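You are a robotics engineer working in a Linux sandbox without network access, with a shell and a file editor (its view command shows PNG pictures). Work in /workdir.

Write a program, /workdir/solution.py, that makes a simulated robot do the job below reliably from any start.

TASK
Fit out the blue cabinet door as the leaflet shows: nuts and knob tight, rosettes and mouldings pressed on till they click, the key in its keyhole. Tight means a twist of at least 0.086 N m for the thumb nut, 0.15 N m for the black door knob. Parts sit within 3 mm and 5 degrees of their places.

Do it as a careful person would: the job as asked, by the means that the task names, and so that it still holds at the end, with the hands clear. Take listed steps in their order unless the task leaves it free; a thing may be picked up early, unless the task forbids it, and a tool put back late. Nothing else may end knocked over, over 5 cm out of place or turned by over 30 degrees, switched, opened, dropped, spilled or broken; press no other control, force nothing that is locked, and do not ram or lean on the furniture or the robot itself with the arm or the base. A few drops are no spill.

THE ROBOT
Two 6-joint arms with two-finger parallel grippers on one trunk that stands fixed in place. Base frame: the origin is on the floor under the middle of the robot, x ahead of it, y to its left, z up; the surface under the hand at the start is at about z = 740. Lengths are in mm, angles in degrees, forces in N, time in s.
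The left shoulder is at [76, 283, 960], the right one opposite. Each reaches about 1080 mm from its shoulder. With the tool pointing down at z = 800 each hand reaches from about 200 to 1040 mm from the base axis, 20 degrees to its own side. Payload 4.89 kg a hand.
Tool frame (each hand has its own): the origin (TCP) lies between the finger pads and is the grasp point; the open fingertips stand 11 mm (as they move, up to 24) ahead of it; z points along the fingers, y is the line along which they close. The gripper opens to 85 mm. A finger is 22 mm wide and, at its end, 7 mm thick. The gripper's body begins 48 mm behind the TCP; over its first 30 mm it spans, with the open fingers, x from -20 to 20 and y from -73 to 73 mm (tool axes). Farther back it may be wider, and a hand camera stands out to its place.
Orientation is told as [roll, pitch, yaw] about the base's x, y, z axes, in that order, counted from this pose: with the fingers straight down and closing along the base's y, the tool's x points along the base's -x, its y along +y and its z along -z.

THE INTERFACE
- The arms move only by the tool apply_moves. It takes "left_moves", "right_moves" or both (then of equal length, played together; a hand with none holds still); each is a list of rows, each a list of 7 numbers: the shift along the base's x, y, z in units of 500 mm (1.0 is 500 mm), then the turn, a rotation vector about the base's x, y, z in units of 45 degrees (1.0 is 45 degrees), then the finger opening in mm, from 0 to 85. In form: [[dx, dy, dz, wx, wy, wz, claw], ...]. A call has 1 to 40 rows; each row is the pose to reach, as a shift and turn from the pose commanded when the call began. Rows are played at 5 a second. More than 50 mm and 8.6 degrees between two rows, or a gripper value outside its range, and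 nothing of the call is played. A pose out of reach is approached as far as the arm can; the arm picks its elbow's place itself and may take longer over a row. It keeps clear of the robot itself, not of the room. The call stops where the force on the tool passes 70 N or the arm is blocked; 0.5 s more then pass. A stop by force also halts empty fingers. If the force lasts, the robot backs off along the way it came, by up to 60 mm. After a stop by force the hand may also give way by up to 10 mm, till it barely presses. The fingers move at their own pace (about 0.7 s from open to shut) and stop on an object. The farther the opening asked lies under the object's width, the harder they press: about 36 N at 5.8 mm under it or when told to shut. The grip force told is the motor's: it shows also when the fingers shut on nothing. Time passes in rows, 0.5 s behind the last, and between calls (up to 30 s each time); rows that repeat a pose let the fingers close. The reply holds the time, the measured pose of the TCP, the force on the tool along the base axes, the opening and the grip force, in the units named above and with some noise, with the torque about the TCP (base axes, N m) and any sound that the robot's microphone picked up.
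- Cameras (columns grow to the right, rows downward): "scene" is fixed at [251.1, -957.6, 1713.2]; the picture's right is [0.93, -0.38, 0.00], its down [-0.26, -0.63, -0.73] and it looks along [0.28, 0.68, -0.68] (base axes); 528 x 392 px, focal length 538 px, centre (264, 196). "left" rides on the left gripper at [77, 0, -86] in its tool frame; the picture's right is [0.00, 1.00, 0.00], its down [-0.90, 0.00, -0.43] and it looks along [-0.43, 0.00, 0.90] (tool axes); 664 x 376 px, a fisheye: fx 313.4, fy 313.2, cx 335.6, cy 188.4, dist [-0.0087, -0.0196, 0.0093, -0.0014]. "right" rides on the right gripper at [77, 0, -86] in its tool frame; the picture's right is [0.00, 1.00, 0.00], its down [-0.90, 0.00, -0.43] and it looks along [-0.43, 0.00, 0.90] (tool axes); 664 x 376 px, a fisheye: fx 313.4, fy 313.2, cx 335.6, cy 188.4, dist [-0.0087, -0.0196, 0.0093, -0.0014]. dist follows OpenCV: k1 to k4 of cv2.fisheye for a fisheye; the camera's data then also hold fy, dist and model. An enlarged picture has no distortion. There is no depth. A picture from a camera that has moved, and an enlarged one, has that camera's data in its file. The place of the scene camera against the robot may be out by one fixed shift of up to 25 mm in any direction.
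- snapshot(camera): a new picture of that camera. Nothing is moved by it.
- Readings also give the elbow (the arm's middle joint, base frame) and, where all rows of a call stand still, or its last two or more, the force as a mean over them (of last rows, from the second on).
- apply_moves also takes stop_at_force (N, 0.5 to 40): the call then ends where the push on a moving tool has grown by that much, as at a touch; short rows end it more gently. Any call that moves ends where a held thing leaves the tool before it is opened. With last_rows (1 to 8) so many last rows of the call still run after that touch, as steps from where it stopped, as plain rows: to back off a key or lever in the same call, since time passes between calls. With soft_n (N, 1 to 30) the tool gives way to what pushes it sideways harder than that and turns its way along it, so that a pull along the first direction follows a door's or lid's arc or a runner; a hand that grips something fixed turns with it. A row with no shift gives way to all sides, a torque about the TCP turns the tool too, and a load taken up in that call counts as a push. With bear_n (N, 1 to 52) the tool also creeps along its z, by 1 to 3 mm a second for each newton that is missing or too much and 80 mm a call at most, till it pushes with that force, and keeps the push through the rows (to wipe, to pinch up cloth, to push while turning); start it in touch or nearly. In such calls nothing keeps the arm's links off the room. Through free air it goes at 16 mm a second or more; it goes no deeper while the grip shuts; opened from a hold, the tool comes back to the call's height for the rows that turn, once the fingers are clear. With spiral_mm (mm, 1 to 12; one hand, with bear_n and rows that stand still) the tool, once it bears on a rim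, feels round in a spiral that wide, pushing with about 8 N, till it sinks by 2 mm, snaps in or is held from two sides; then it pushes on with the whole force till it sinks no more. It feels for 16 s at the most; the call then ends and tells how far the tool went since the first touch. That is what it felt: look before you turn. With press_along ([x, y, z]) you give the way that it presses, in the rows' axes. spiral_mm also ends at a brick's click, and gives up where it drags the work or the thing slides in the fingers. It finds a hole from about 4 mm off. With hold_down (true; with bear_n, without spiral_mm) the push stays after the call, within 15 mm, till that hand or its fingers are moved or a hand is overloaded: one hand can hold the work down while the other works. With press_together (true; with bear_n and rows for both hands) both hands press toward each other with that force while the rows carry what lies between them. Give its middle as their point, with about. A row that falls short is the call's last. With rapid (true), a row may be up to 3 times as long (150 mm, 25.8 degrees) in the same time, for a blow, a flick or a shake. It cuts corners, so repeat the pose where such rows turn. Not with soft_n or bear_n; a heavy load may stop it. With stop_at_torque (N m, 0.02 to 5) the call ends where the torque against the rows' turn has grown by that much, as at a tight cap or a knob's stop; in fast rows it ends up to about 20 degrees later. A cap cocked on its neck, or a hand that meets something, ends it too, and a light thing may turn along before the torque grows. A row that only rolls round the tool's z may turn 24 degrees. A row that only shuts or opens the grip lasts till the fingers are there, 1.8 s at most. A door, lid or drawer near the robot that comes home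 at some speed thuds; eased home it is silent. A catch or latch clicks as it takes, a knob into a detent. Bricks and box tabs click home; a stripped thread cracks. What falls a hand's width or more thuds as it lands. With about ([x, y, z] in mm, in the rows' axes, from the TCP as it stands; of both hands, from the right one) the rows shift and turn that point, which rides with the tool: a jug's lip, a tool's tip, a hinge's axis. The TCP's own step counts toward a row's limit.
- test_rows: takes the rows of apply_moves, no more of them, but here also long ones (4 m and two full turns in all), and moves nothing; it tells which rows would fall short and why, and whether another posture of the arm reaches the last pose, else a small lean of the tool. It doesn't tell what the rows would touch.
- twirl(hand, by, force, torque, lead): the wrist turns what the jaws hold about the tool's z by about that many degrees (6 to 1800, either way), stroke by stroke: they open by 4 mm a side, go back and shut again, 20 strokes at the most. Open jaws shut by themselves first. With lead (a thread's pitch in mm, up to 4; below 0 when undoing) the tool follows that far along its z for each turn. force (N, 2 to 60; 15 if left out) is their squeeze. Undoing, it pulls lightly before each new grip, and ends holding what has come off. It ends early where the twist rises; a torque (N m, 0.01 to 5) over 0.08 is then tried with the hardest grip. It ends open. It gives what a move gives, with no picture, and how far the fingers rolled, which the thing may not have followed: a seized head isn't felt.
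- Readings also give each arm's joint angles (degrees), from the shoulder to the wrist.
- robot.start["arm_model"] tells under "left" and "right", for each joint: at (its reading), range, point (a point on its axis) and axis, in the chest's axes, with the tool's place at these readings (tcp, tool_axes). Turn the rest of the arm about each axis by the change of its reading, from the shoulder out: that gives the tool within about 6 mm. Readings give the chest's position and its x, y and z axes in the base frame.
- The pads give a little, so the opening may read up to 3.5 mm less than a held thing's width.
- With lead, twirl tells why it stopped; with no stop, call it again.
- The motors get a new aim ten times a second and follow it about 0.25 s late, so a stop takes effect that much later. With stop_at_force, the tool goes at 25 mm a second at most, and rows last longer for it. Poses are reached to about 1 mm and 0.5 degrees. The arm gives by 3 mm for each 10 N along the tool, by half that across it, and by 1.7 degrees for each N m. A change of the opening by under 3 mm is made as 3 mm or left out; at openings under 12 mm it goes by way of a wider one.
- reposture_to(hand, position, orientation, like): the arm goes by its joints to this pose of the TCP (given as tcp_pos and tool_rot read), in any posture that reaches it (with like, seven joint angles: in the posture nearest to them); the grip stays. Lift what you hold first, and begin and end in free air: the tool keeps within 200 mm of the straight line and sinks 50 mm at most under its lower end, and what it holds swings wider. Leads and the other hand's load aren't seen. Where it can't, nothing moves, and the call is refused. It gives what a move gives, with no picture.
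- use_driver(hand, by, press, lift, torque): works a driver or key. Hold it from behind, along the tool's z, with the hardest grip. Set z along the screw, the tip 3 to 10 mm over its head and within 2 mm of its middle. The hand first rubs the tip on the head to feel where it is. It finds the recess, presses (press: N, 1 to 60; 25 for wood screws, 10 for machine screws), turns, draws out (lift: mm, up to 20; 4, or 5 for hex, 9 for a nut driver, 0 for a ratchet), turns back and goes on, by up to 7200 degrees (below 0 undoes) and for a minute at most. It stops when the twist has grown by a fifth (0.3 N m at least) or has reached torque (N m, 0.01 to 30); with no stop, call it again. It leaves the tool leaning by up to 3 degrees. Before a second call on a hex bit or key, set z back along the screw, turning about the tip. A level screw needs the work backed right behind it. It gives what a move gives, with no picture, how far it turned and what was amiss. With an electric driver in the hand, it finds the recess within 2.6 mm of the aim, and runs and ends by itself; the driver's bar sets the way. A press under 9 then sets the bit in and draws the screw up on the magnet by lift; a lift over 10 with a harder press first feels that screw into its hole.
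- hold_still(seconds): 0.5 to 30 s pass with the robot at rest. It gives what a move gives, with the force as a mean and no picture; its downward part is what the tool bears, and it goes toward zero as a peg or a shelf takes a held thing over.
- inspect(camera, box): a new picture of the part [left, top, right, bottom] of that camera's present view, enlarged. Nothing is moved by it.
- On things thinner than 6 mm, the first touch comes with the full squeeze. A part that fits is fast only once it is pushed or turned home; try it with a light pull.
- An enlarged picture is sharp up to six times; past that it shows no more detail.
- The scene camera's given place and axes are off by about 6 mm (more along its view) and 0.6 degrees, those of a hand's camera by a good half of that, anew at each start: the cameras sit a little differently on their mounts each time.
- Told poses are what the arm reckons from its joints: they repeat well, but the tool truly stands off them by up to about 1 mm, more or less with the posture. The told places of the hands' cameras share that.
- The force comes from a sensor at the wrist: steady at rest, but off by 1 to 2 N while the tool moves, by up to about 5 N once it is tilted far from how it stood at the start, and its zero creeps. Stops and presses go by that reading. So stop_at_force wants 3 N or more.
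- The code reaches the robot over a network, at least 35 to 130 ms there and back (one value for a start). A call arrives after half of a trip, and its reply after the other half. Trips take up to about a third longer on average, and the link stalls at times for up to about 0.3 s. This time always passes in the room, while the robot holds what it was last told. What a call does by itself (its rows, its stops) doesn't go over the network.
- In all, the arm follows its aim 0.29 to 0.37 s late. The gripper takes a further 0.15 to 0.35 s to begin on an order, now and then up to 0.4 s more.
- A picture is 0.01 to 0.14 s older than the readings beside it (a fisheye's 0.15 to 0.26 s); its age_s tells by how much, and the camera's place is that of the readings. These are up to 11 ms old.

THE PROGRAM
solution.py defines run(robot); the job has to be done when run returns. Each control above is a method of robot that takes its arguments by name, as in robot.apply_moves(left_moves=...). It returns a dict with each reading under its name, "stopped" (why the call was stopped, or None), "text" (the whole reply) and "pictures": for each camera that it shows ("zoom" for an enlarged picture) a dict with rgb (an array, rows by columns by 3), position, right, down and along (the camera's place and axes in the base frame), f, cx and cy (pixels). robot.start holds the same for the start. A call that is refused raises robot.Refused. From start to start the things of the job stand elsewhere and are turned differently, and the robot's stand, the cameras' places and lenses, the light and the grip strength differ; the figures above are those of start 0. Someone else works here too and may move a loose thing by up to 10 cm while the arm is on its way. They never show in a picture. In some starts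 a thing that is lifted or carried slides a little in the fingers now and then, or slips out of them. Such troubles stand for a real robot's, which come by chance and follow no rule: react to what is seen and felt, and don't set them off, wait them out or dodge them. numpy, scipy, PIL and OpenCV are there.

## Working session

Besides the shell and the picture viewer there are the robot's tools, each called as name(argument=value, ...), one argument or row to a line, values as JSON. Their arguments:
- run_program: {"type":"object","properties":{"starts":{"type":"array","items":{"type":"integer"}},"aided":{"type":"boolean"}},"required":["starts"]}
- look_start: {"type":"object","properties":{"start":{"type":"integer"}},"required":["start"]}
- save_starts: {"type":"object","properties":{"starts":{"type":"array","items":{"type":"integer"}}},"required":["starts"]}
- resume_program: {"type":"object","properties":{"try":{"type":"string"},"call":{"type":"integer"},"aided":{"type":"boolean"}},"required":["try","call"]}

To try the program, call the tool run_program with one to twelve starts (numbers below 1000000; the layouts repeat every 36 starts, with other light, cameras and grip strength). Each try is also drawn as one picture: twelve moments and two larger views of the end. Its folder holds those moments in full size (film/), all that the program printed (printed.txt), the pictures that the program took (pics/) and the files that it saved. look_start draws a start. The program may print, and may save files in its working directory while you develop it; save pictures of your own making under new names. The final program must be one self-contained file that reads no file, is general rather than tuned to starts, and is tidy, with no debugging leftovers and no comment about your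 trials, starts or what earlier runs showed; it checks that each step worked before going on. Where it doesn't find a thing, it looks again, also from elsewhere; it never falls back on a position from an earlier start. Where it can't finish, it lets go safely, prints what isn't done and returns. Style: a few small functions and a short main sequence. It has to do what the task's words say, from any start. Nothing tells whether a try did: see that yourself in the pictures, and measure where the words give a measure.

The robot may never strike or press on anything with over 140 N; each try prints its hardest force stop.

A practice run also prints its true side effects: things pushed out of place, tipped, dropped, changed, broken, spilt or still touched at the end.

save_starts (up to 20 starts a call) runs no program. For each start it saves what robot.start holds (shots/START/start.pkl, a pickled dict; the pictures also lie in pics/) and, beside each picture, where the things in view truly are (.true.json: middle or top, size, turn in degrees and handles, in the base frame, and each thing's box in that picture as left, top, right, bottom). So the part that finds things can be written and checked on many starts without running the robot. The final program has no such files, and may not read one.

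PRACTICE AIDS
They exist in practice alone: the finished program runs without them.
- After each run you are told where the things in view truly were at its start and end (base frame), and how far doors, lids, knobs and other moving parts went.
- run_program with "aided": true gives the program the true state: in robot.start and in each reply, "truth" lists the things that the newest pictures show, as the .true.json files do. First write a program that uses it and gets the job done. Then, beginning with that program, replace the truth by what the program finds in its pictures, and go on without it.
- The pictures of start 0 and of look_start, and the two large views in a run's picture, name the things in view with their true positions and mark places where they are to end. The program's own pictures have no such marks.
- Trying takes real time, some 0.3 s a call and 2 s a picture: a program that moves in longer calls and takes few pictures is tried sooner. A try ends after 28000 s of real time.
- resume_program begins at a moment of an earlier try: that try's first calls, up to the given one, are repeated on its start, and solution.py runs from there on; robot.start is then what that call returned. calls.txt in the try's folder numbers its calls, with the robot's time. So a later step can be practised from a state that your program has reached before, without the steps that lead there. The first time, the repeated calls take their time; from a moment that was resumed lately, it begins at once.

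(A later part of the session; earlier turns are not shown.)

```bash
cd /workdir && cat src/a_geometry.py src/b_arm.py src/c_view.py
```

```text
"""Fits out the blue cabinet door in the leaflet's order.

Lengths are in mm, angles in degrees. A pose is [x, y, z, roll, pitch, yaw] in the base frame, a frame its 4 x 4
matrix. A hand's frame has its origin at the TCP, the fingers along -z, closing along y, and the camera toward -x.
"""
import itertools
from collections import namedtuple

import cv2
import numpy as np
from scipy.spatial.transform import Rotation

# ---------------------------------------------------------------- geometry

TABLE, DOOR_TOP = 740.0, 772.0

# An upright box with rounded corners, in the frame of the thing that it belongs to.
Prism = namedtuple('Prism', 'x y half_x half_y corner bottom top')


def disc(radius, bottom, top, x=0, y=0):
    return Prism(x, y, radius, radius, radius, bottom, top)


def block(x0, x1, y0, y1, bottom, top):
    return Prism((x0 + x1) / 2, (y0 + y1) / 2, abs(x1 - x0) / 2, abs(y1 - y0) / 2, 0, bottom, top)


def frames(poses):
    poses = np.asarray(poses, float)
    result = np.zeros(poses.shape[:-1] + (4, 4))
    turns = Rotation.from_euler('xyz', poses[..., 3:].reshape(-1, 3), degrees=True)
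    result[..., :3, :3] = turns.as_matrix().reshape(poses.shape[:-1] + (3, 3))
    result[..., :3, 3], result[..., 3, 3] = poses[..., :3], 1
    return result


def frame(x=0, y=0, z=0, yaw=0, pitch=0, roll=0):
    return frames([x, y, z, roll, pitch, yaw])


def poses_of(matrices):
    turns = Rotation.from_matrix(matrices[..., :3, :3]).as_euler('xyz', degrees=True)
    return np.concatenate([matrices[..., :3, 3], turns], -1)


def apply(matrices, points):
    return np.asarray(points) @ np.swapaxes(matrices[..., :3, :3], -1, -2) + matrices[..., None, :3, 3]


def inverse(matrix):
    return np.linalg.inv(matrix)


def length(vectors):
    return np.linalg.norm(vectors, axis=-1)


def unit(vectors):
    return vectors / (length(vectors)[..., None] + 1e-9)


def wrap(angle, period=360):
    return (angle + period / 2) % period - period / 2


def raised(pose, height):
    return pose + np.array([0, 0, height, 0, 0, 0])


def rim(prism, z, spacing=3.0):
    """Points round the prism's outline at the height z, counter-clockwise."""
    turn = np.radians(np.linspace(0, 90, 13 if prism.corner else 1))
    corners = [np.array([sx * (prism.half_x - prism.corner), sy * (prism.half_y - prism.corner)])
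               + prism.corner * np.c_[np.cos(turn + i * np.pi / 2), np.sin(turn + i * np.pi / 2)]
               for i, (sx, sy) in enumerate([(1, 1), (-1, 1), (-1, -1), (1, -1)])]
    flat = np.vstack(corners) + [prism.x, prism.y]
    return resample(np.c_[flat, np.full(len(flat), z)], spacing)


def resample(loop, spacing):
    """Evenly spaced points along a closed polygon."""
    loop = np.vstack([loop, loop[0]])
    along = np.r_[0, np.cumsum(length(np.diff(loop, axis=0)))]
    count = max(24, int(along[-1] / spacing))
    steps = (np.arange(count) + 0.5) * along[-1] / count
    return np.stack([np.interp(steps, along, column) for column in loop.T], -1)


def cloud(prisms, spacing=3.0):
    return np.vstack([rim(prism, z, spacing) for prism in prisms for z in (prism.bottom, prism.top)])


def distance(prism, points):
    """Signed distance of the points (in its own frame) from a prism."""
    qx = np.abs(points[..., 0] - prism.x) - prism.half_x + prism.corner
    qy = np.abs(points[..., 1] - prism.y) - prism.half_y + prism.corner
    side = np.hypot(np.maximum(qx, 0), np.maximum(qy, 0)) + np.minimum(np.maximum(qx, qy), 0) - prism.corner
    up = np.maximum(points[..., 2] - prism.top, prism.bottom - points[..., 2])
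    return np.hypot(np.maximum(side, 0), np.maximum(up, 0)) + np.minimum(np.maximum(side, up), 0)


def clearance(points, obstacles):
    """Signed distance of the points from the nearest of some obstacles, each a frame with its prisms."""
    points = np.float32(points)
    return np.min([distance(prism, local) for place, prisms in obstacles
                   for local in [apply(np.float32(inverse(place)), points)] for prism in prisms], 0)


# ---------------------------------------------------------------- the bench, in the frame of the door's top face

STUDS = [(97, y) for y in (107, 63, -63, -107)]
KNOB_STUD, KEYHOLE = (-96, 0), (-96, -58)
CORNERS = [(x, y) for x in (64, -64) for y in (102, -102)]
DOWELS = CORNERS + [(x, y) for x in (64, -64) for y in (60, -60)] + [(x, y) for x in (30, -30) for y in (102, -102)]
DOOR = [block(s * 51, s * 115, -150, 150, -32, 0) for s in (1, -1)] \
    + [block(-115, 115, s * 89, s * 150, -32, 0) for s in (1, -1)] \
    + [block(-18, 18, s * 134, s * 175, -32, 11) for s in (1, -1)] \
    + [disc(3, 0, 13, *stud) for stud in STUDS] + [disc(3, 0, 18, *KNOB_STUD)] \
    + [disc(2.5, 0, 8, *dowel) for dowel in DOWELS]
ROOM = [block(-400, 600, -1200, 700, -90, -32.5),  # table
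        block(-900, 600, 620, 900, -90, 1200), block(420, 700, -1200, 900, -90, 1200),  # walls
        block(-125, 190, -800, -465, -32, 95), block(170, 420, -1100, -520, -32, 240)]  # the next work place
TRUNK = block(-250, 170, -500, 500, 0, 1060)  # in the base frame
WORK_AREA = block(-330, 410, -480, 600, -32, 60)
LEAFLET_WIDTH, LEAFLET_HEIGHT = 420, 304
SHEET = frame(pitch=31)  # the leaflet leans back from its foot
LEAFLET = [(SHEET, [block(0, 60, -211, 211, 0, LEAFLET_HEIGHT)]),
           (np.eye(4), [block(0, 195, -211, 211, 0, 3), block(70, 195, -211, 211, 0, 110)])]


# ---------------------------------------------------------------- arms

class Trouble(Exception):
    """A step did not work out, but may be tried again."""


class Lost(Exception):
    """There is no way to go on."""


def fingertip(opening):
    """How far the fingertips stand ahead of the TCP."""
    return np.sqrt(57.15 ** 2 - (opening / 2 - 5.5) ** 2) - 33


def finger(opening, side):
    """Points on one finger's end, in the hand's frame."""
    profile = [(0, 0), (3.5, 0), (7, 0), (10, 6), (13.5, 6), (0, 8), (0, 18), (13.5, 18), (0, 30), (13.5, 30)]
    return np.array([(x, side * (opening / 2 + y), z - fingertip(opening))
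                     for x in np.linspace(-11, 11, 5) for y, z in profile])


def gripper(opening):
    """Balls (x, y, z, radius) in the hand's frame that cover the gripper and its camera, with a margin."""
    end = np.array([opening / 2, -fingertip(opening)])
    joints = [(12, *end + (8, 46), 9), (7, *end + (16, 37), 7)]
    joints += [(6, *(1 - share) * (end + (25, 51)) + share * np.array([56, 72]), 10 + 5 * share) for share in (0, 0.5, 1)]
    balls = [(sx * x, sy * y, z, radius) for x, y, z, radius in joints for sx in (1, -1) for sy in (1, -1)]
    balls += [(0, y, 70, 24) for y in (-25, 0, 25)] + [(0, 0, z, 52) for z in (110, 150, 190)]
    balls += [(-80, y, 98, 30) for y in (-15, 15)] + [(42, 0, 102, 28)]
    tips = np.vstack([finger(opening, 1), finger(opening, -1)])
    return np.vstack([np.c_[tips, np.zeros(len(tips))], balls])


class Arm:
    CAMERA = np.array([[0, 0.9031, 0.4292, -77], [1, 0, 0, 0], [0, 0.4292, -0.9031, 86], [0, 0, 0, 1]])

    def __init__(self, robot, side):
        self.robot, self.side, self.reply = robot, side, robot.start
        self.sign = 1 if side == 'left' else -1
        self.shoulder = np.array([60, self.sign * 420, 960.0])
        self.rest = np.array([330, 295 if side == 'left' else -400, 1060, 0, 0, 0.0])
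        self.aim, self.claw = self.pose, 85.0  # what was last commanded
        self.camera_error = np.eye(4)
        self.door = None
        self.clicks = 0

    def reading(self, name):
        return np.array(self.reply[f'{self.side}_{name}'], float)

    @property
    def pose(self):
        return self.unwound(np.r_[self.reading('tcp_pos'), self.reading('tool_rot')])

    @property
    def width(self):
        return float(self.reading('grip_width'))

    def heading(self, wrist):
        out = wrist[..., :2] - self.shoulder[:2]
        return np.arctan2(out[..., 1], out[..., 0]) + self.sign * np.arcsin(np.minimum(133.3 / length(out), 1))

    def unwound(self, poses):
        """The poses with their yaw counted the way round that the wrist can turn."""
        poses = np.array(poses, float)
        heading = np.degrees(self.heading(poses))
        poses[..., 5] = heading + wrap(poses[..., 5] - heading)
        return poses

    def links(self, hands):
        """For each hand frame: balls that cover the wrist and forearm, and how much reach is left."""
        up = hands[:, :3, 2]
        wrist = hands[:, :3, 3] + 242.2 * up
        heading = self.heading(wrist)
        ahead = np.c_[np.cos(heading), np.sin(heading), 0 * heading]
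        left = np.cross([0, 0, 1], ahead)
        axis = unit(np.cross(left, up))
        bend = wrist - 99.7 * axis
        forearm = bend + self.sign * 127 * left
        out, rise = ((bend - self.shoulder) * ahead).sum(1), bend[:, 2] - self.shoulder[2]
        span = np.hypot(out, rise)
        lift = np.arctan2(rise, out) + np.arccos(np.clip((425 ** 2 + span ** 2 - 392 ** 2) / (850 * span), -1, 1))
        elbow = self.shoulder + 425 * (np.cos(lift)[:, None] * ahead + np.sin(lift)[:, None] * [0, 0, 1])
        centres = [wrist, bend] + [forearm + share * (elbow - forearm) for share in (0, 0.25, 0.5, 1)]
        roll = np.degrees(np.arccos(np.clip((axis * hands[:, :3, 0]).sum(1), -1, 1)))
        spare = np.minimum.reduce([808 - span, span - 200, out - 40, 167 - roll])
        return np.stack(centres, 1), np.array([68, 68, 70, 62, 62, 78]), spare

    def gaps(self, poses, opening, obstacles, load=None):
        """For each pose, the gap left to each obstacle, and last the reach that is left. Under zero is a clash."""
        hands = frames(np.atleast_2d(poses))
        balls = gripper(opening) if load is None else np.vstack([gripper(opening), np.c_[load, 0 * load[:, 0]]])
        centres, radii, spare = self.links(hands)
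        points = np.concatenate([apply(hands, balls[:, :3]), centres], 1).astype(np.float32)
        radii = np.r_[balls[:, 3], radii]
        gaps = []
        for place, prisms in obstacles:
            local = apply(inverse(place).astype(np.float32), points)
            gaps += [(distance(prism, local) - radii).min(1) for prism in prisms]
        return np.stack(gaps + [spare], 1)

    def call(self, control, **arguments):
        try:
            self.reply = getattr(self.robot, control)(**arguments)
        except self.robot.Refused as refusal:
            raise Trouble(f'a call was refused: {refusal}') from refusal
        self.aim = self.pose
        self.clicks += 'snap' in self.reply['text']
        return self.reply['stopped']

    def play(self, poses, claw=None, **options):
        """One call through these poses. Returns why it was stopped, or None."""
        self.claw = self.claw if claw is None else claw
        here, ahead = frames(self.aim), frames(poses)
        turns = Rotation.from_matrix(ahead[:, :3, :3] @ here[:3, :3].T).as_rotvec(degrees=True)
        rows = np.c_[(ahead[:, :3, 3] - here[:3, 3]) / 500, turns / 45, np.full(len(ahead), self.claw)]
        stop = self.call('apply_moves', **{self.side + '_moves': rows.tolist()}, **options)
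        if not stop and 'bear_n' not in options and length(self.pose - poses[-1]) < 2.5:
            self.aim = 0.6 * poses[-1] + 0.4 * self.pose  # friction makes a single reading differ by chance
        return stop

    def move(self, target, claw=None, step=44, **options):
        """Goes in a straight line. Returns why the move was stopped, or None."""
        way = line(self.aim, self.unwound(target), step)
        rows = 20 if length(way[-1, 3:] - way[0, 3:]) > 160 else 40
        for first in range(0, len(way), rows):
            stop = self.play(way[first:first + rows], claw, **options)
            if stop:
                return stop
        return None

    def reach(self, target, claw=None, **options):
        """A move that has to get there."""
        stop = self.move(target, claw, **options)
        if stop:
            raise Trouble(f'the {self.side} arm was {stop}')

    def stay(self, claw=None, rows=3, **options):
        return self.play([self.aim] * rows, claw, **options)

    def picture(self, point=None, radius=0):
        """An enlarged picture, taken at rest, of the middle of the camera's view or of a ball round a point."""
        self.stay(rows=1)
        middle, half = np.array([336, 188]), 188
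        if point is not None:
            local = apply(inverse(frames(self.pose) @ self.CAMERA), [point])[0]
            half = np.clip(313 * radius / length(local), 75, 188)
            middle = np.clip(middle + 313 * unit(local[:2]) * np.arccos(unit(local)[2]), half, 2 * middle - half - [8, 0])
        reply = self.robot.inspect(camera=self.side, box=[int(side) for side in (*middle - half, *middle + half)])
        return View(reply['pictures']['zoom'], self.camera_error, frames(self.pose), self.width)


def line(start, end, step=44):
    """Poses on the straight way to the end, no farther apart than a row may be."""
    roll, pitch, yaw = np.abs(end[3:] - start[3:])
    count = int(max(length(end[:3] - start[:3]) / step, np.hypot(roll + yaw, pitch) / 7.5)) + 1
    return np.linspace(start, end, count + 1)[1:]


# ---------------------------------------------------------------- pictures

class View:
    """A picture with its camera."""

    def __init__(self, picture, error=np.eye(4), hand=None, opening=85):
        self.rgb = np.ascontiguousarray(picture['rgb'])
        self.told = np.eye(4)
        self.told[:3] = np.array([picture[name] for name in ('right', 'down', 'along', 'position')]).T
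        self.camera = self.told @ error
        self.focal, self.centre = picture['f'], np.array([picture['cx'], picture['cy']])
        self.fisheye = picture.get('model') == 'fisheye'
        self.free = np.ones(self.rgb.shape[:2], np.uint8)
        self.shades = cv2.GaussianBlur(np.sqrt(self.rgb.astype(np.float32)), (0, 0), 0.9)
        self.logs = np.log(cv2.GaussianBlur(self.rgb.astype(np.float32), (0, 0), 0.9) + 8)
        if hand is not None:
            self.hide(apply(hand, cloud([block(-22, 22, -76, 76, 47, 55)])))
            for side in (1, -1):
                tip = [finger(opening, side) + [x, -1.5 * side, -2] for x in (-2, 2)]
                root = [(x, side * y, 55) for x in (-22, 22) for y in (opening / 2 - 8, 76)]
                self.hide(apply(hand, np.vstack(tip + [root])))

    def hide(self, points):
        """Leaves out what the convex body round these points covers in the picture."""
        points = points[unit(points - self.eye) @ self.camera[:3, 2] > 0.1]
        if len(points):
            cv2.fillConvexPoly(self.free, cv2.convexHull(self.pixels(points).astype(np.int32)), 0)

    @property
    def eye(self):
        return self.camera[:3, 3]

    def pixels(self, points, camera=None):
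        camera = self.camera if camera is None else camera
        local = (points - camera[:3, 3]) @ camera[:3, :3]
        if self.fisheye:
            return self.centre + self.focal * unit(local[..., :2]) * np.arccos(unit(local)[..., 2:])
        return self.centre + self.focal * local[..., :2] / np.maximum(local[..., 2:], 1)

    def sample(self, image, pixels, how=cv2.INTER_LINEAR):
        return cv2.remap(image, np.clip(pixels, -9, 9999).astype(np.float32), None, how)

    def sees(self, pixels):
        return self.sample(self.free, pixels, cv2.INTER_NEAREST) > 0

    def edges(self, pixels, normals, reach, colour):
        """How far along each normal the strongest edge within reach (pixels) lies, and its strength.

        colour: the weights of red, green and blue that should drop at the edge, or None for any change.
        """
        offsets = np.linspace(-1, 1, 33) * np.maximum(reach, 2)[:, None]
        probes = pixels[:, None] + offsets[..., None] * normals[:, None]
        drops = self.sample(self.shades, probes - 0.8 * normals[:, None], cv2.INTER_CUBIC) \
            - self.sample(self.shades, probes + 0.8 * normals[:, None], cv2.INTER_CUBIC)
        steps = length(drops) if colour is None else drops @ unit(np.array(colour))
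        best, each = steps.argmax(1), np.arange(len(steps))
        usable = (best % 32 > 0) & self.sees(probes + 3 * normals[:, None]).all(1) \
            & self.sees(probes - 3 * normals[:, None]).all(1)
        return offsets[each, best], steps[each, best] * usable


def grid(place, area, z, scale):
    """Points that cover an area of a frame's plane at the height z: rows along x, columns along y."""
    x = np.arange(area.x - area.half_x, area.x + area.half_x, scale)
    y = np.arange(area.y - area.half_y, area.y + area.half_y, scale)
    return apply(place, np.stack(np.broadcast_arrays(x[:, None], y[None], z), -1))


def strokes(*loops):
    """Each point of some closed loops, paired with one a little farther along its loop."""
    return np.vstack([np.stack([loop, loop + 0.1 * (np.roll(loop, -1, 0) - np.roll(loop, 1, 0))], 1) for loop in loops])


def fit_edges(views, outline, placing, start, reaches, colour=None, stiffness=0.02):
    """Finds the values that lay a model's edges on those of the pictures.

    outline(eye) gives strokes in the model's frame, counter-clockwise as seen from that point; placing(values, view)
    gives the model's frame and the camera's. Returns the values and the share of the visible edge that was found.
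    """
    values, share = np.array(start, float), 0
    for reach in reaches:
        slopes, misses, strengths, visible = [], [], [], 0
        for view in views:
            place, camera = placing(values, view)
            points, farther = np.swapaxes(outline(apply(inverse(place), [camera[:3, 3]])[0]), 0, 1)

            def pixels(trial, points=points):
                model, lens = placing(trial, view)
                return view.pixels(apply(model, points), lens)

            at = pixels(values)
            normals = unit(pixels(values, farther) - at)[:, ::-1] * [-1, 1]
            zoom = view.focal / np.maximum((apply(place, points) - camera[:3, 3]) @ camera[:3, 2], 1)
            offset, strength = view.edges(at, normals, reach * zoom, colour)
            moves = [((pixels(values + 0.05 * nudge) - at) * normals).sum(1) / 0.05 for nudge in np.eye(len(values))]
            slopes.append(np.stack(moves, 1) / zoom[:, None])
            misses.append(offset / zoom)
            strengths.append(strength)
            visible += view.sees(at[:, None]).sum()
        slopes, misses, trust = np.vstack(slopes), np.concatenate(misses), np.clip(np.concatenate(strengths) - 0.2, 0, 1)
        change = np.zeros(len(values))
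        for tolerance in reach * np.array([1, 0.5, 0.25, 0.15, 0.15, 0.15]):
            weighted = slopes.T * trust / (1 + ((misses - slopes @ change) / tolerance) ** 2)
            change = np.linalg.solve(weighted @ slopes + stiffness * np.eye(len(values)),
                                     weighted @ misses - stiffness * (values - start))
        values += change
        share = trust @ (np.abs(misses - slopes @ change) < 0.4 * reach) / max(visible, 20)
    return values, share


def rough_door(views):
    """The door's frame, to a few mm, from where the pictures show a blue frame of its size."""
    points, votes, best = grid(np.eye(4), block(300, 1100, -500, 500, 0, 0), DOOR_TOP, 2.0), 0, []
    for view in views:
        colours = view.sample(view.rgb, view.pixels(points)).astype(float)
        seen = view.sees(view.pixels(points)) & (colours.sum(2) > 120)
        blue = (colours[..., 2] - colours[..., 0]) / (colours.sum(2) + 30)
        if seen.any():
            votes = votes + seen * np.where(blue - np.median(blue[seen]) > 0.08, 1, -1) * (1 if view.fisheye else 0.5)
    for yaw in range(-30, 31, 2):
        x, y, _ = np.moveaxis(np.abs(grid(frame(yaw=-yaw), block(-220, 221, -220, 221, 0, 0), 0, 2.0)), -1, 0)
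        shape = 2.0 * ((x < 115) & (y < 150) & ((x > 51) | (y > 89))) - ((x < 130) & (y < 165))
        score = cv2.filter2D(votes.astype(np.float32), -1, shape.astype(np.float32), borderType=cv2.BORDER_CONSTANT)
        best.append((score.max(), *points.reshape(-1, 3)[score.argmax()], yaw))
    return frame(*max(best)[1:])


DOOR_EDGE = strokes(rim(block(-115, 115, -150, 150, 0, 0), 0))
DOOR_EDGES = np.vstack([DOOR_EDGE, strokes(rim(block(-60, 60, -98, 98, 0, 0), 0), rim(block(-51, 51, -89, 89, 0, 0), -5))])


def calibrate(views, door):
    """The door's frame, the camera's error on its mount and the fit's share, from one hand's pictures of the door."""
    def placing(values, view):
        return door @ frame(values[0], values[1], 0, values[2]), view.told @ frames(values[3:])

    values, _ = fit_edges(views, lambda eye: DOOR_EDGE, placing, np.zeros(9), (14, 10, 6, 3))
    values, share = fit_edges(views, lambda eye: DOOR_EDGES, placing, values, (1.5, 1, 0.8))
    return placing(values, views[0])[0], frames(values[3:]), share


def door_shift(view, door):
    """By how much the door seems shifted from its frame in one close picture, which the arm's own error causes."""
    values, _ = fit_edges([view], lambda eye: DOOR_EDGES, lambda shift, view: (frame(*shift) @ door, view.camera),
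                          np.zeros(2), (2, 1.2, 0.8), stiffness=1)
    return frame(*values)


def find_leaflet(views, door):
    """The frame of the middle of the leaflet's foot, from where bright paper of its outline borders on darker."""
    best = np.array([190.0, 0, 0])
    for spread, steps, margin in (((72, 200, 20), (8, 8, 2.5), 9), ((9, 9, 3), (1.5, 1.5, 0.5), 2.5)):
        trials = best + np.array(list(itertools.product(*[np.arange(-s, s + 0.1, d) for s, d in zip(spread, steps)])))
        sheets = door @ frames(np.insert(trials, 2, np.array([[TABLE - DOOR_TOP, 0, 0]]).T, 1)) @ SHEET
        inside, outside = ([(0, y, m) for y in np.linspace(-190, 190, 14)]
                           + [(0, s * (LEAFLET_WIDTH / 2 - m), z) for s in (1, -1) for z in np.linspace(20, 200, 7)]
                           for m in (margin, -margin))
        score = 0
        for view in views:
            inner, outer = view.pixels(apply(sheets, inside)), view.pixels(apply(sheets, outside))
            white = view.logs.min(2)
            step = np.clip(view.sample(white, inner) - view.sample(white, outer), -0.15, 0.15)
            score = score + (step * view.sees(inner) * view.sees(outer)).sum(1)
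        best = trials[score.argmax()]
    return door @ frame(best[0], best[1], TABLE - DOOR_TOP, best[2])
```

```bash
cd /workdir && cat src/d_parts.py src/e_bench.py
```

```text
# ---------------------------------------------------------------- parts

# step: weights of log red, green and blue that make the step from the table to the material about 1 or more.
# edge: weights of the colours that drop most sharply at its edge.
# least, most: the range of its red-to-green and green-to-blue log ratios, counted from the table's.
Material = namedtuple('Material', 'step edge least most')
BRASS = Material((3, 0, -3), (1, 0, -1), (0.08, 0.38), (0.5, 2))
WOOD = Material((6, 0, -6), (1, 0, -1), (0.13, 0.13), (0.33, 0.4))
CREAM = Material((2, 3, 2), (1, 1, 1), (-0.1, -0.12), (0.17, 0.3))
RED = Material((4, -4, 0), (1, -1, 0), (0.25, -0.3), (1, 0.1))
BLACK = Material((5.5, -12.5, 5.5), (-1, -1, -1), (-0.15, -0.2), (0.25, 0.25))


def lathe(*profile):
    return cloud([disc(radius, z, z) for radius, z in profile], 1.0)


def silhouette(bodies, eye):
    """Strokes round the convex bodies that these sets of points span, as seen together from the eye."""
    along = unit(bodies[0].mean(0) - eye)
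    across = unit(np.cross(along, [0.8, 0.6, 0.01]))

    def flat(points):
        local = (points - eye) @ np.c_[across, np.cross(across, along), along]
        return np.float32(local[:, :2] / local[:, 2:])

    hulls = [body[cv2.convexHull(flat(body), returnPoints=False).ravel()] for body in bodies]
    edges = []
    for hull in hulls:
        edge = strokes(resample(hull, 1.5))
        for other in (flat(other) for other in hulls if other is not hull):
            edge = edge[[cv2.pointPolygonTest(other, point.tolist(), True) < -0.003 for point in flat(edge[:, 0])]]
        edges.append(edge)
    return np.vstack(edges)


class Kind:
    """What one sort of part is like, in a frame at the middle of its underside.

    solid: prisms that cover it. mark: the outline that it is sought by, between two heights. 
    period: the turn after which it looks the same, 0 if round. rims and bodies: its sharp edges and its rounded
    convex pieces. width: what the fingers close on. pinch: how high their tips go. holds: where they may take it.
    """

    def __init__(self, name, solid, mark, material, period, rims, bodies, width, pinch, holds=(np.eye(4),)):
        self.name, self.solid, self.mark, self.material, self.period = name, solid, mark, material, period
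        self.rims, self.bodies, self.width, self.pinch, self.holds = rims, bodies, width, pinch, holds
        self.top, self.opening = solid[0].top, max(width + 6, 14)

    def outline(self, eye):
        return np.vstack([strokes(loop) for loop in self.rims] + ([silhouette(self.bodies, eye)] if self.bodies else []))

    def grips(self, leans=(0,), shifts=(0,)):
        """Hand frames, in the part's frame, in which the fingers close on it. A leaning hand pinches by a corner."""
        yaws = range(0, 360, 180 if self.period and self is not PANEL else 15)
        low = self.pinch if self.period else 1.2
        hands = [frame(0, 0, low + 3 * np.sin(np.radians(abs(lean))) if lean else self.pinch, 0, lean)
                 @ frame(shift - 8 * np.sign(lean), 0, fingertip(self.width))
                 for lean in leans for shift in (shifts if lean == 0 else (0,))]
        return np.array([hold @ frame(yaw=yaw) @ hand for hold in self.holds for yaw in yaws for hand in hands])


def moulding(name, half):
    ends = [(s * half, s * y, z) for s in (1, -1) for y, z in
            ((-9, 9), (-7, 9), (-5, 12.2), (0, 13), (5, 12.2), (7, 9), (9, 9))]
    return Kind(name, [block(-half, half, -9, 9, 0, 13)], block(-half, half, -9, 9, 10, 10), CREAM, 180,
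                [resample(np.array(ends, float), 1.5)], [], 18, 2,
                [frame(x) for x in (0, 18, -18, 36, -36, 54, -54, 72, -72) if abs(x) < half - 10])


KNUCKLE = [apply(frame(0, 18, 6, pitch=90), lathe(*profile))
           for profile in (((5.8, -26), (5.8, 26)), ((1.5, -33), (3.5, -30), (3.5, 30), (1.5, 33)))]

HINGE = Kind('hinge', [block(-36, 36, -24, 12, 0, 3), block(-33, 33, 12, 24, 0, 12)], block(-35, 35, -24, 23, 3, 6),
             BRASS, 360, [rim(disc(2.7, 0, 0, x, -6), 1.5)[::-1] for x in (22, -22)],
             [np.array(list(itertools.product((-35.8, 35.8), (-23.1, 12.6), (0, 3.0))))] + KNUCKLE, 12, 4,
             [frame(x, 18) for x in (0, 12, -12)])
NUT = Kind('thumb nut', [disc(9, 0, 15), disc(6, 0, 20)], disc(9, 3, 12), BRASS, 0, [],
           [lathe((8.3, 6), (9, 12), (5.5, 17), (2, 20))], 18, 5.4)
PLATE = Kind('backplate', [disc(17, 0, 9)], disc(17, 2, 7), BRASS, 0, [],
             [lathe((17, 0), (17, 6.5), (14, 8))], 34, 1.5)
KNOB = Kind('knob', [disc(16, 0, 32)], disc(15, 22, 27), BLACK, 0, [],
            [lathe((15, 23), (15, 27), (8, 31.5))], 32, 13)
PANEL = Kind('panel', [block(-97.5, 97.5, -59.5, 59.5, 0, 4), disc(16, 0, 18)], block(-97.5, 97.5, -59.5, 59.5, 4, 4),
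             RED, 180, [rim(block(-97.5, 97.5, -59.5, 59.5, 0, 0), 4)], [], 32, 6)
ROSETTE = Kind('rosette', [disc(13, 0, 16)], disc(13, 14, 14), CREAM, 0, [], [lathe((13, 0), (13, 14))], 26, 3)
SHORT, LONG = moulding('short moulding', 50), moulding('long moulding', 88)
KEY_TIP = frame(-4, 0, 8, pitch=5)  # the key stands in its holder, leaning toward its bit
HOLDER = block(-28, 28, -22, 22, 0, 22)
KEY = Kind('key', [HOLDER, block(-12, 12, -4, 4, 0, 66)], HOLDER._replace(bottom=22), WOOD, 360,
           [], [np.array(list(itertools.product((-28, 28), (-22, 22), (0, 22.0))))], 4, 39, [KEY_TIP])
KINDS = [HINGE, NUT, PLATE, KNOB, PANEL, ROSETTE, SHORT, LONG, KEY]

# The leaflet's steps. entry: how far above its seat a part meets its stud, dowel or hole. rest: how far above it
# the part stops before it is screwed or pressed home.
Seat = namedtuple('Seat', 'kind place entry rest')
SEATS = [Seat(HINGE, frame(103, y, 0, -90), 13, 0) for y in (85, -85)] \
    + [Seat(NUT, frame(*stud, 3), 10, 5) for stud in STUDS] \
    + [Seat(PLATE, frame(*KNOB_STUD), 18, 0), Seat(KNOB, frame(*KNOB_STUD, 9), 9, 6.2)] \
    + [Seat(PANEL, frame(0, 0, -5, 90), 13, 0)] \
    + [Seat(ROSETTE, frame(*corner), 8, 1.3) for corner in CORNERS] \
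    + [Seat(SHORT, frame(0, y), 8, 1.3) for y in (102, -102)] \
    + [Seat(LONG, frame(x, 0, 0, 90), 8, 1.3) for x in (64, -64)] \
    + [Seat(KEY, frame(*KEYHOLE, -16, -90) @ inverse(KEY_TIP), 17, 0)]
THREADS = {NUT: 0.12, KNOB: 0.2}  # the twist to tighten with, N m
PUSHES = {ROSETTE: 25, SHORT: 35, LONG: 35}  # N


class Part:
    def __init__(self, kind, place, quality=0.0):
        self.kind, self.place, self.quality = kind, place, quality

    @property
    def at(self):
        return self.place[:3, 3]

    def matches(self, other):
        """Whether the other is this part again. If so, its frame is turned the way round that this one's is."""
        period = 180 if self.kind is KEY else self.kind.period
        turn = poses_of(inverse(self.place) @ other.place)[5]
        rest = wrap(turn, period) if period else 0
        if other.kind is not self.kind or length(other.at - self.at) > 5 or abs(rest) > 8:
            return False
        other.place = other.place @ frame(yaw=rest - turn)
        return True

    def overlaps(self, other):
        return any(distance(a.kind.mark, apply(inverse(a.place) @ b.place, probes(b.kind.mark, 4)[0])
                            * [1, 1, 0] + [0, 0, a.kind.mark.top]).min() <= 0 for a, b in ((self, other), (other, self)))


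def probes(mark, margin=3.0):
    """Pairs of points just inside and just outside an outline, as many on each side."""
    if mark.corner:
        turn = np.linspace(0, 2 * np.pi, 24, endpoint=False)
        normals = np.c_[np.cos(turn), np.sin(turn)]
        points = normals * mark.corner
    else:
        normals = np.repeat([(1, 0), (0, 1), (-1, 0), (0, -1)], 8, 0)
        half = np.array([mark.half_x, mark.half_y])
        points = normals * half + np.abs(normals[:, ::-1]) * (half - 4) * np.tile(np.linspace(-1, 1, 8), 4)[:, None]
    return [np.c_[points + side * margin * normals + [mark.x, mark.y], np.zeros(len(points))] for side in (-1, 1)]


def candidates(view, kind, hues, area, door, scale=2.0):
    """Where on the table an outline of this kind has its material inside and a step to something else all round."""
    mark, material = kind.mark, kind.material
    layers = [view.pixels(grid(door, area, TABLE - DOOR_TOP + z, scale)) for z in {mark.bottom, mark.top}]
    seen = np.all([view.sees(layer) for layer in layers], 0)
    matching = cv2.inRange(hues, material.least, material.most)
    fits = np.all([view.sample(matching, layer) > 127 for layer in layers], 0)
    if not (seen & fits).any():
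        return
    level = np.min([view.sample(view.logs @ np.float32(material.step), layer) for layer in layers], 0)
    size, pad = int(2 * mark.half_y / scale) + 5, int(125 / scale)
    smooth = cv2.blur(np.where(seen, level, np.median(level[seen])), (size // 2, size // 2))
    cells = np.argwhere(seen & (cv2.morphologyEx(smooth, cv2.MORPH_TOPHAT, np.ones((size, size))) > 0.4)
                        & (cv2.blur(np.float32(fits), (size // 2, size // 2)) > 0.3))
    inside, outside = (np.pad(np.where(seen, layer, np.nan), pad, constant_values=np.nan)
                       for layer in (level - 9 * ~fits, level))
    stride, turns, scores = [inside.shape[1], 1], np.arange(0, 180 if kind.period else 1, 200 / mark.half_x), []
    for yaw in turns:
        inner, outer = (((cells + pad) @ stride)[:, None] + np.int64(np.rint(apply(frame(yaw=yaw), points)[:, :2] / scale))
                        @ stride for points in probes(mark))
        step = inside.ravel()[inner] - outside.ravel()[outer]
        scores.append(np.nansum(np.clip(2.5 * step - 1.25, -1, 1) + 0.02 * np.clip(step, 0, 4), 1) / step.shape[1])
    score, turn = np.max(scores, 0), turns[np.argmax(scores, 0)]
    for _ in range(8):
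        if not len(score) or score.max() < 0.35:
            return
        best = score.argmax()
        x, y = cells[best] * scale + [area.x - area.half_x, area.y - area.half_y]
        yield Part(kind, door @ frame(x, y, TABLE - DOOR_TOP, turn[best]), score[best])
        score[length(cells - cells[best]) * scale < (7 if kind is KNOB else 1.5 * mark.half_y + 5)] = 0


def measure(view, kind, place, reach=4.0):
    """Slides and turns a part from this frame onto the picture's edges. Its quality tells how well they fit."""
    fine = max(0.8, 2 * length(place[:3, 3] - view.eye) / view.focal)

    def placing(values, view):
        return place @ frame(values[0], values[1], 0, values[2] if kind.period else 0), view.camera

    values, share = fit_edges([view], kind.outline, placing, np.zeros(3), np.geomspace(max(reach, fine), fine, 4),
                              kind.material.edge)
    return Part(kind, placing(values, view)[0], share)


def certainty(view, part):
    """Under 1 for a knob without the glint that tells it from a shadow, or a moulding whose length is in doubt."""
    if part.kind is KNOB:
        points = apply(part.place, np.vstack([rim(disc(radius, 0, 0), 25) for radius in (4, 8, 12)]))
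        brightness = view.sample(view.logs, view.pixels(points)[None]).mean(2)
        return 1 if brightness.max() - np.median(brightness) > 0.5 else 0.7
    if part.kind not in (SHORT, LONG):
        return 1
    along = np.arange(-84, 85, 4)
    middle, *sides = view.pixels(apply(part.place, [[(x, y, 10) for x in along] for y in (0, 14, -14)]))[:, None]
    level = view.logs @ np.float32(CREAM.step)
    strip = (view.sample(level, middle) - np.min([view.sample(level, side) for side in sides], 0) > 0.8)[0]
    seen, beyond = view.sees(middle)[0], np.abs(np.abs(along) - 58) < 4
    if part.kind is LONG:
        return 1 if (strip & seen).sum() * 4 > 108 else 0.5
    return 0.5 if (strip & seen & beyond).sum() > 1 else 1 if seen[beyond].all() else 0.8


def refutes(view, part):
    """Whether the picture shows, along a good share of the part's outline, that it isn't there."""
    mark = part.kind.mark
    pixels = view.pixels(apply(part.place, [[points + [0, 0, z] for z in (mark.bottom, mark.top)]
                                            for points in probes(mark)]).reshape(4, -1, 3))
    inside, outside = view.sample(view.logs @ np.float32(part.kind.material.step), pixels).reshape(2, 2, -1).min(1)
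    return (view.sees(pixels).all(0) & (inside - outside < 0.25)).mean() > 0.3


def bit_ahead(view, key):
    """Whether the key's bit points along its frame's x. Seen from the side, the shaft stands off to the other end."""
    shafts = [[(side * x, 0, HOLDER.top + z) for x in (2.5, 3.5, 4.5) for z in (4, 6, 8)] for side in (1, -1)]
    ahead, behind = view.sample(view.logs @ np.float32(WOOD.step), view.pixels(apply(key.place, shafts))).mean(1)
    return ahead > behind


def detect(view, area, door):
    """The parts that stand upright on the table within an area of the door's frame."""
    hues = view.logs[..., :2] - view.logs[..., 1:]
    table = view.pixels(grid(door, WORK_AREA, TABLE - DOOR_TOP, 6))
    if not view.sees(table).any():
        return []
    hues -= np.median(view.sample(hues, table)[view.sees(table)], 0)
    found = []
    for rough in [part for kind in KINDS for part in candidates(view, kind, hues, area, door)]:
        ways = [measure(view, rough.kind, rough.place @ frame(yaw=yaw))
                for yaw in ((0, 180) if rough.kind is HINGE else (0,))]
        part = max(ways, key=lambda way: way.quality)
        part.quality = (part.quality + rough.quality) / 2 * certainty(view, part)
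        found.append(part)
    return best_apart(found)


def best_apart(parts):
    """The best of the parts that don't overlap; a large one goes before the small ones that its pieces resemble."""
    kept = []
    for part in sorted(parts, key=lambda part: -part.quality - 0.15 * np.log(part.kind.mark.half_x * part.kind.mark.half_y)):
        if not any(part.overlaps(other) for other in kept):
            kept.append(part)
    return kept


# ---------------------------------------------------------------- what is where, and how to get there

CARRY = TABLE + 88  # a carried part's underside clears everything on the table and the door at this height
LEANS = (0, -15, -28, -40, 15, 28, 40)
LOOKOUTS = [(-190, -60), (10, -60), (220, -60), (220, -320), (10, -320), (-190, -320),
            (-190, 170), (10, 170), (220, 170), (220, 410), (10, 410), (-190, 410)]

# grip: the hand's frame in the part's. goal: the part's frame where it is to be put.
Plan = namedtuple('Plan', 'ease part arm grip goal')


def hover(hand, part_place):
    """The pose above a hand frame at which the part that it holds there is at the carrying height."""
    poses = poses_of(hand)
    poses[..., 2] += CARRY - part_place[..., 2, 3]
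    return poses


def body(kind):
    """Points that cover a carried part."""
    return cloud([block(-12, 12, -3, 3, 8, 66)] if kind is KEY else kind.solid, 12)


def solids(parts):
    return [(part.place, part.kind.solid) for part in parts]


def easiest(plans):
    return max((plan for plan in plans if plan and np.isfinite(plan.ease)), key=lambda plan: plan.ease, default=None)


class Bench:
    def __init__(self, robot):
        self.arms = [Arm(robot, 'right'), Arm(robot, 'left')]
        self.door = rough_door([View(picture) for picture in robot.start['pictures'].values()])
        self.leaflet = None
        self.seen, self.fitted, self.faults, self.last_seen = [], [], [], {}
        self.held = None  # the plan for the part that is in a hand

    def lookouts(self):
        return apply(self.door, [(x, y, 0) for x, y in LOOKOUTS])

    def wanted(self, kind):
        return sum(seat.kind is kind for seat in SEATS) - sum(part.kind is kind for part in self.fitted)

    def loose(self, kinds=KINDS):
        """The parts that still lie about: of each kind the likeliest of those seen."""
        likeliest = sorted(self.seen, key=lambda part: -part.quality)
        return [part for kind in kinds for part in [part for part in likeliest if part.kind is kind][:self.wanted(kind)]]

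    def furniture(self):
        if self.leaflet is None:
            return [(self.door, ROOM + DOOR + [block(200, 420, -330, 330, -32, 100),
                                              block(250, 420, -330, 330, -32, 240)])]
        return [(self.door, ROOM + DOOR)] + [(self.leaflet @ place, prisms) for place, prisms in LEAFLET]

    def obstacles(self, arm, without=(), more=()):
        resting = [(frames(other.rest), [disc(100, -30, 330)]) for other in self.arms if other is not arm]
        parts = [part for part in [*self.loose(), *self.fitted, *more] if part not in without]
        return self.furniture() + [(np.eye(4), [TRUNK])] + resting + solids(parts)

    def note(self, view):
        """Brings the list of loose parts up to date with a picture."""
        for prism in DOOR[:6] + ROOM[3:]:
            view.hide(apply(self.door, cloud([prism], 10)))
        for place, prisms in LEAFLET:
            view.hide(apply(self.leaflet @ place, cloud(prisms, 10)))
        for part in self.fitted:
            view.hide(apply(part.place, body(part.kind)))
        fresh = [part for part in detect(view, WORK_AREA, self.door) if self.room(part, part.place[None], [])[0] > -4]
        for part in self.seen:
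            twin = next((other for other in fresh if part.matches(other)), None)
            if twin:
                fresh.remove(twin)
                part.place = twin.place if twin.quality > part.quality else part.place
                part.quality = max(part.quality, twin.quality)
            elif length(part.at - view.eye) < min(1.5 * (view.eye[2] - TABLE), 360) and refutes(view, part):
                part.quality = 0
        self.seen = best_apart([part for part in self.seen + fresh if part.quality > 0.42])

    def route(self, arm, target, opening, load):
        """Poses by way of which the arm gets to the target without touching anything."""
        start, target, obstacles = arm.pose, arm.unwound(target), self.obstacles(arm)
        allowed = np.minimum(arm.gaps([start, target], opening, obstacles, load).min(0) - 2, 3)
        hubs = apply(self.door, [(x, y, z) for x in (-220, -100, 20) for y in (-250, 0, 250) for z in (150, 270)])
        ways = [[]] + [[np.r_[hub, start[3:]], np.r_[hub, target[3:]]] for hub in hubs]
        ways += [[raised(start, up), *way, raised(target, up)] for way in ways for up in (50, 130)]
        ways = [arm.unwound([start, *way, target]) for way in ways]
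        for way in sorted(ways, key=lambda way: (length(np.diff(way[:, :3], axis=0))).sum()):
            if all((arm.gaps(line(a, b, 25), opening, obstacles, load) > allowed).all() for a, b in zip(way, way[1:])):
                return way[1:]
        raise Trouble(f'the {arm.side} arm has no free way')

    def go(self, arm, target, claw=None, load=None):
        """Takes one arm to a pose in free air, after the other has gone to rest."""
        for other in self.arms:
            if other is not arm and length(other.pose[:3] - other.rest[:3]) > 20:
                for pose in self.route(other, other.rest, other.width, None):
                    other.reach(pose)
        for pose in self.route(arm, target, max(arm.width, claw or 0), load):
            arm.reach(pose, claw)

    def arms_for(self, point):
        """Both arms, first the one on the point's side."""
        return self.arms if apply(inverse(self.door), [point])[0, 1] < 40 else self.arms[::-1]

    def look_at(self, point, height=310, yaw=0):
        """A picture of a point of the table, from above it or as near to that as either hand gets."""
        offsets = np.array([(x, y, 0) for x in range(-300, 101, 20) for y in range(-160, 161, 40)], float)
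        ideal = frames(np.r_[point[:2], TABLE + height, 0, 0, yaw]) @ frame(-20)
        poses = poses_of(ideal) + np.c_[offsets, 0 * offsets][np.argsort(length(offsets), kind='stable')]
        for batch, arm in itertools.product(np.array_split(poses, 9), self.arms_for(point)):
            free = arm.gaps(batch, 85, self.obstacles(arm)).min(1) > 3
            if free.any():
                self.go(arm, batch[free.argmax()], 85)
                return arm.picture()
        raise Trouble('no place to look from')

    def look_round(self, point, radius):
        """Close pictures of a ball round a point, from four directions that are free and far apart."""
        yaw, slant, far = np.array(list(itertools.product(range(0, 360, 20), (10, 24, 38), (190, 240, 300)))).T
        sights = frames(np.c_[np.zeros((len(yaw), 4)), -slant, yaw])[:, :3, 2]
        eyes = np.c_[point + sights * (far + radius)[:, None], np.zeros((len(yaw), 2)), yaw]
        poses = poses_of(frames(eyes) @ frame(*-Arm.CAMERA[:3, 3]))
        rays = point + sights[:, None] * np.arange(15, 200, 8)[:, None]
        clear = clearance(rays, self.furniture() + solids(self.fitted)).min(1)
        arms = self.arms_for(point)
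        merit = np.array([np.where(arm.gaps(poses, 85, self.obstacles(arm)).min(1) > 3, -8.0 * rank, -np.inf)
                          for rank, arm in enumerate(arms)]) + 3 * np.minimum(clear, 7) - far / 12
        apart, views = slant / 5, []
        for _ in range(4):
            rank, best = np.unravel_index((merit + apart).argmax(), merit.shape)
            self.go(arms[rank], poses[best], 85)
            views.append(arms[rank].picture(point, radius))
            angles = np.degrees(np.arccos(np.clip(sights @ sights[best], -1, 1)))
            apart = np.minimum(apart, angles) if len(views) > 1 else angles
        return views

    def ease(self, arm, hands, places, opening, obstacles):
        """How well the hand comes straight down to each frame, for a part at the places: -inf if it can't."""
        low, high = poses_of(hands), hover(hands, places)
        score, ok = np.full(len(hands), -np.inf), arm.links(hands)[2] > 0
        if ok.any():
            gaps = np.min([arm.gaps(low[ok] + share * (high - low)[ok], opening, obstacles) for share in (0, 0.3, 1)], 0)
            tight = (np.maximum(8 - gaps[:, 1:], 0) ** 2).sum(1) + 0.3 * np.maximum(40 - gaps[:, -1], 0)
            score[ok] = np.where(gaps.min(1) > 0.4, -tight - 0.1 * np.abs(low[ok, 5]) - np.abs(low[ok, 4]), -np.inf)
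        return score

    def takes(self, part, grips, without=(), more=()):
        """The plans, as yet without a goal, by which either hand can take a part: the easiest first."""
        plans = []
        for arm in self.arms:
            obstacles = self.obstacles(arm, [part, *without], more)
            scores = self.ease(arm, part.place @ grips, part.place, part.kind.opening, obstacles)
            scores -= 0.5 * np.abs(grips[:, 0, 3])
            plans += [Plan(score, part, arm, grip, None) for score, grip in zip(scores, grips) if np.isfinite(score)]
        return sorted(plans, key=lambda plan: -plan.ease)

    def direct(self, part, seat, without=(), more=()):
        """The easiest plan that takes a part straight to its seat, or None."""
        kind, plans = part.kind, []
        takes = self.takes(part, kind.grips((0,) if kind in THREADS or kind in PUSHES else LEANS[:3] + LEANS[4:6]), without, more)
        for arm in self.arms:
            own = [take for take in takes if take.arm is arm][:24 if kind.period else 1]
            goals = [arm.door @ seat.place @ frame(yaw=yaw) for yaw in range(0, 360, kind.period or 15)]
            ways = [take._replace(goal=goal) for take in own for goal in goals]
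            if ways:
                hands = np.array([way.goal @ way.grip for way in ways])
                scores = self.ease(arm, hands, goals[0], kind.opening, self.obstacles(arm, [part, *without]))
                plans += [way._replace(ease=way.ease + score) for way, score in zip(ways, scores)]
        return easiest(plans)

    def shut_in(self):
        """The loose parts that the fittings before them will cover or hem in."""
        for part in self.loose():
            earlier = [Part(seat.kind, self.door @ seat.place)
                       for seat in itertools.takewhile(lambda seat: seat.kind is not part.kind, SEATS)]
            x, y, _ = np.abs(apply(inverse(self.door), [part.at])[0])
            if x < 51 and y < 89:
                if any(other.kind is PANEL for other in earlier):
                    yield part
            elif x < 220 and y < 220 and part.kind is not KEY:
                gone = [other for other in self.loose() if KINDS.index(other.kind) < KINDS.index(part.kind)]
                if not self.takes(part, part.kind.grips(), gone, earlier):
                    yield part

    def room(self, part, places, neighbours):
        """How far the part would be from the furniture and the neighbours in each of these frames on the table."""
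        others = [(other.place, other.kind.solid) for other in neighbours if other is not part]
        points = apply(places, np.vstack([rim(prism, z, 10) for prism in part.kind.solid for z in (2, 8)])).astype(np.float32)
        return np.min([distance(prism, apply(inverse(place), points)).min(1)
                       for place, prisms in self.furniture() + others for prism in prisms if prism is not ROOM[0]], 0)

    def aside(self, part, seat):
        """A plan that carries a part to a free spot of the table from where it can go straight to the seat, or None."""
        takes = self.takes(part, part.kind.grips(LEANS, (0, 5, -5)))
        spots = sorted(itertools.product(range(-300, 101, 25), range(-350, 351, 25)),
                       key=lambda spot: np.hypot(spot[0] + 190, 0.6 * spot[1]))
        places = self.door @ frames([(x, y, TABLE - DOOR_TOP, 0, 0, yaw) for x, y in spots for yaw in range(0, 360, 45)])
        places = places[(self.room(part, places, self.loose()) > 25) & (length(places[:, :3, 3] - part.at) > 20)][:160]
        for take in takes[:6] if len(places) else []:
            obstacles = self.obstacles(take.arm, [part])
            scores = self.ease(take.arm, places @ take.grip, places, part.kind.opening, obstacles)
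            for index in np.argsort(0.1 * np.arange(len(scores)) - scores)[:min(12, np.isfinite(scores).sum())]:
                if seat is None or self.direct(Part(part.kind, places[index]), seat, [part]):
                    return take._replace(goal=places[index])
        return None

    def press(self, part, places, leans=(0,), without=()):
        """The easiest plan that sets the shut fingers on the part's top, at each of these frames, or None."""
        tips = np.array([frame(0, 0, part.kind.top, yaw, lean) @ frame(-11 * np.sign(lean), 0, fingertip(0))
                         for yaw in range(0, 360, 15) for lean in leans])
        plans = []
        for arm in self.arms:
            obstacles = self.obstacles(arm, [part, *without])
            scores = np.min([self.ease(arm, place @ tips, place, 0, obstacles) for place in places], 0)
            plans.append(Plan(scores.max(), part, arm, tips[scores.argmax()], places[-1]))
        return easiest(plans)

    def drag(self, part, seat=None):
        """A plan that slides a flat part, under the shut fingers, to where they can get round it, or None."""
        if part.kind not in (HINGE, SHORT, LONG):
            return None
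        for far, angle in itertools.product((15, 30, 50, 75, 105, 140), np.radians(range(0, 360, 30))):
            along = np.array([np.cos(angle), np.sin(angle), 0, 0, 0, 0])
            way = frames(np.linspace(0, far, 8)[:, None] * along) @ part.place
            room = self.room(part, way, self.loose())
            if room.min() < min(room[0] - 0.5, 4):
                continue
            ends = self.takes(Part(part.kind, way[-1]), part.kind.grips(LEANS), [part])
            behind = frames(-5 * along) @ way[[0, 3, -1]]  # off the crest, so that the fingers hook it if they slide
            plan = ends and ends[0].ease > -130 and self.press(part, behind, (0, -20, -35, -45, 20, 35, 45))
            if plan:
                return plan._replace(grip=inverse(part.place) @ behind[0] @ plan.grip, goal=way[-1])
        return None
```

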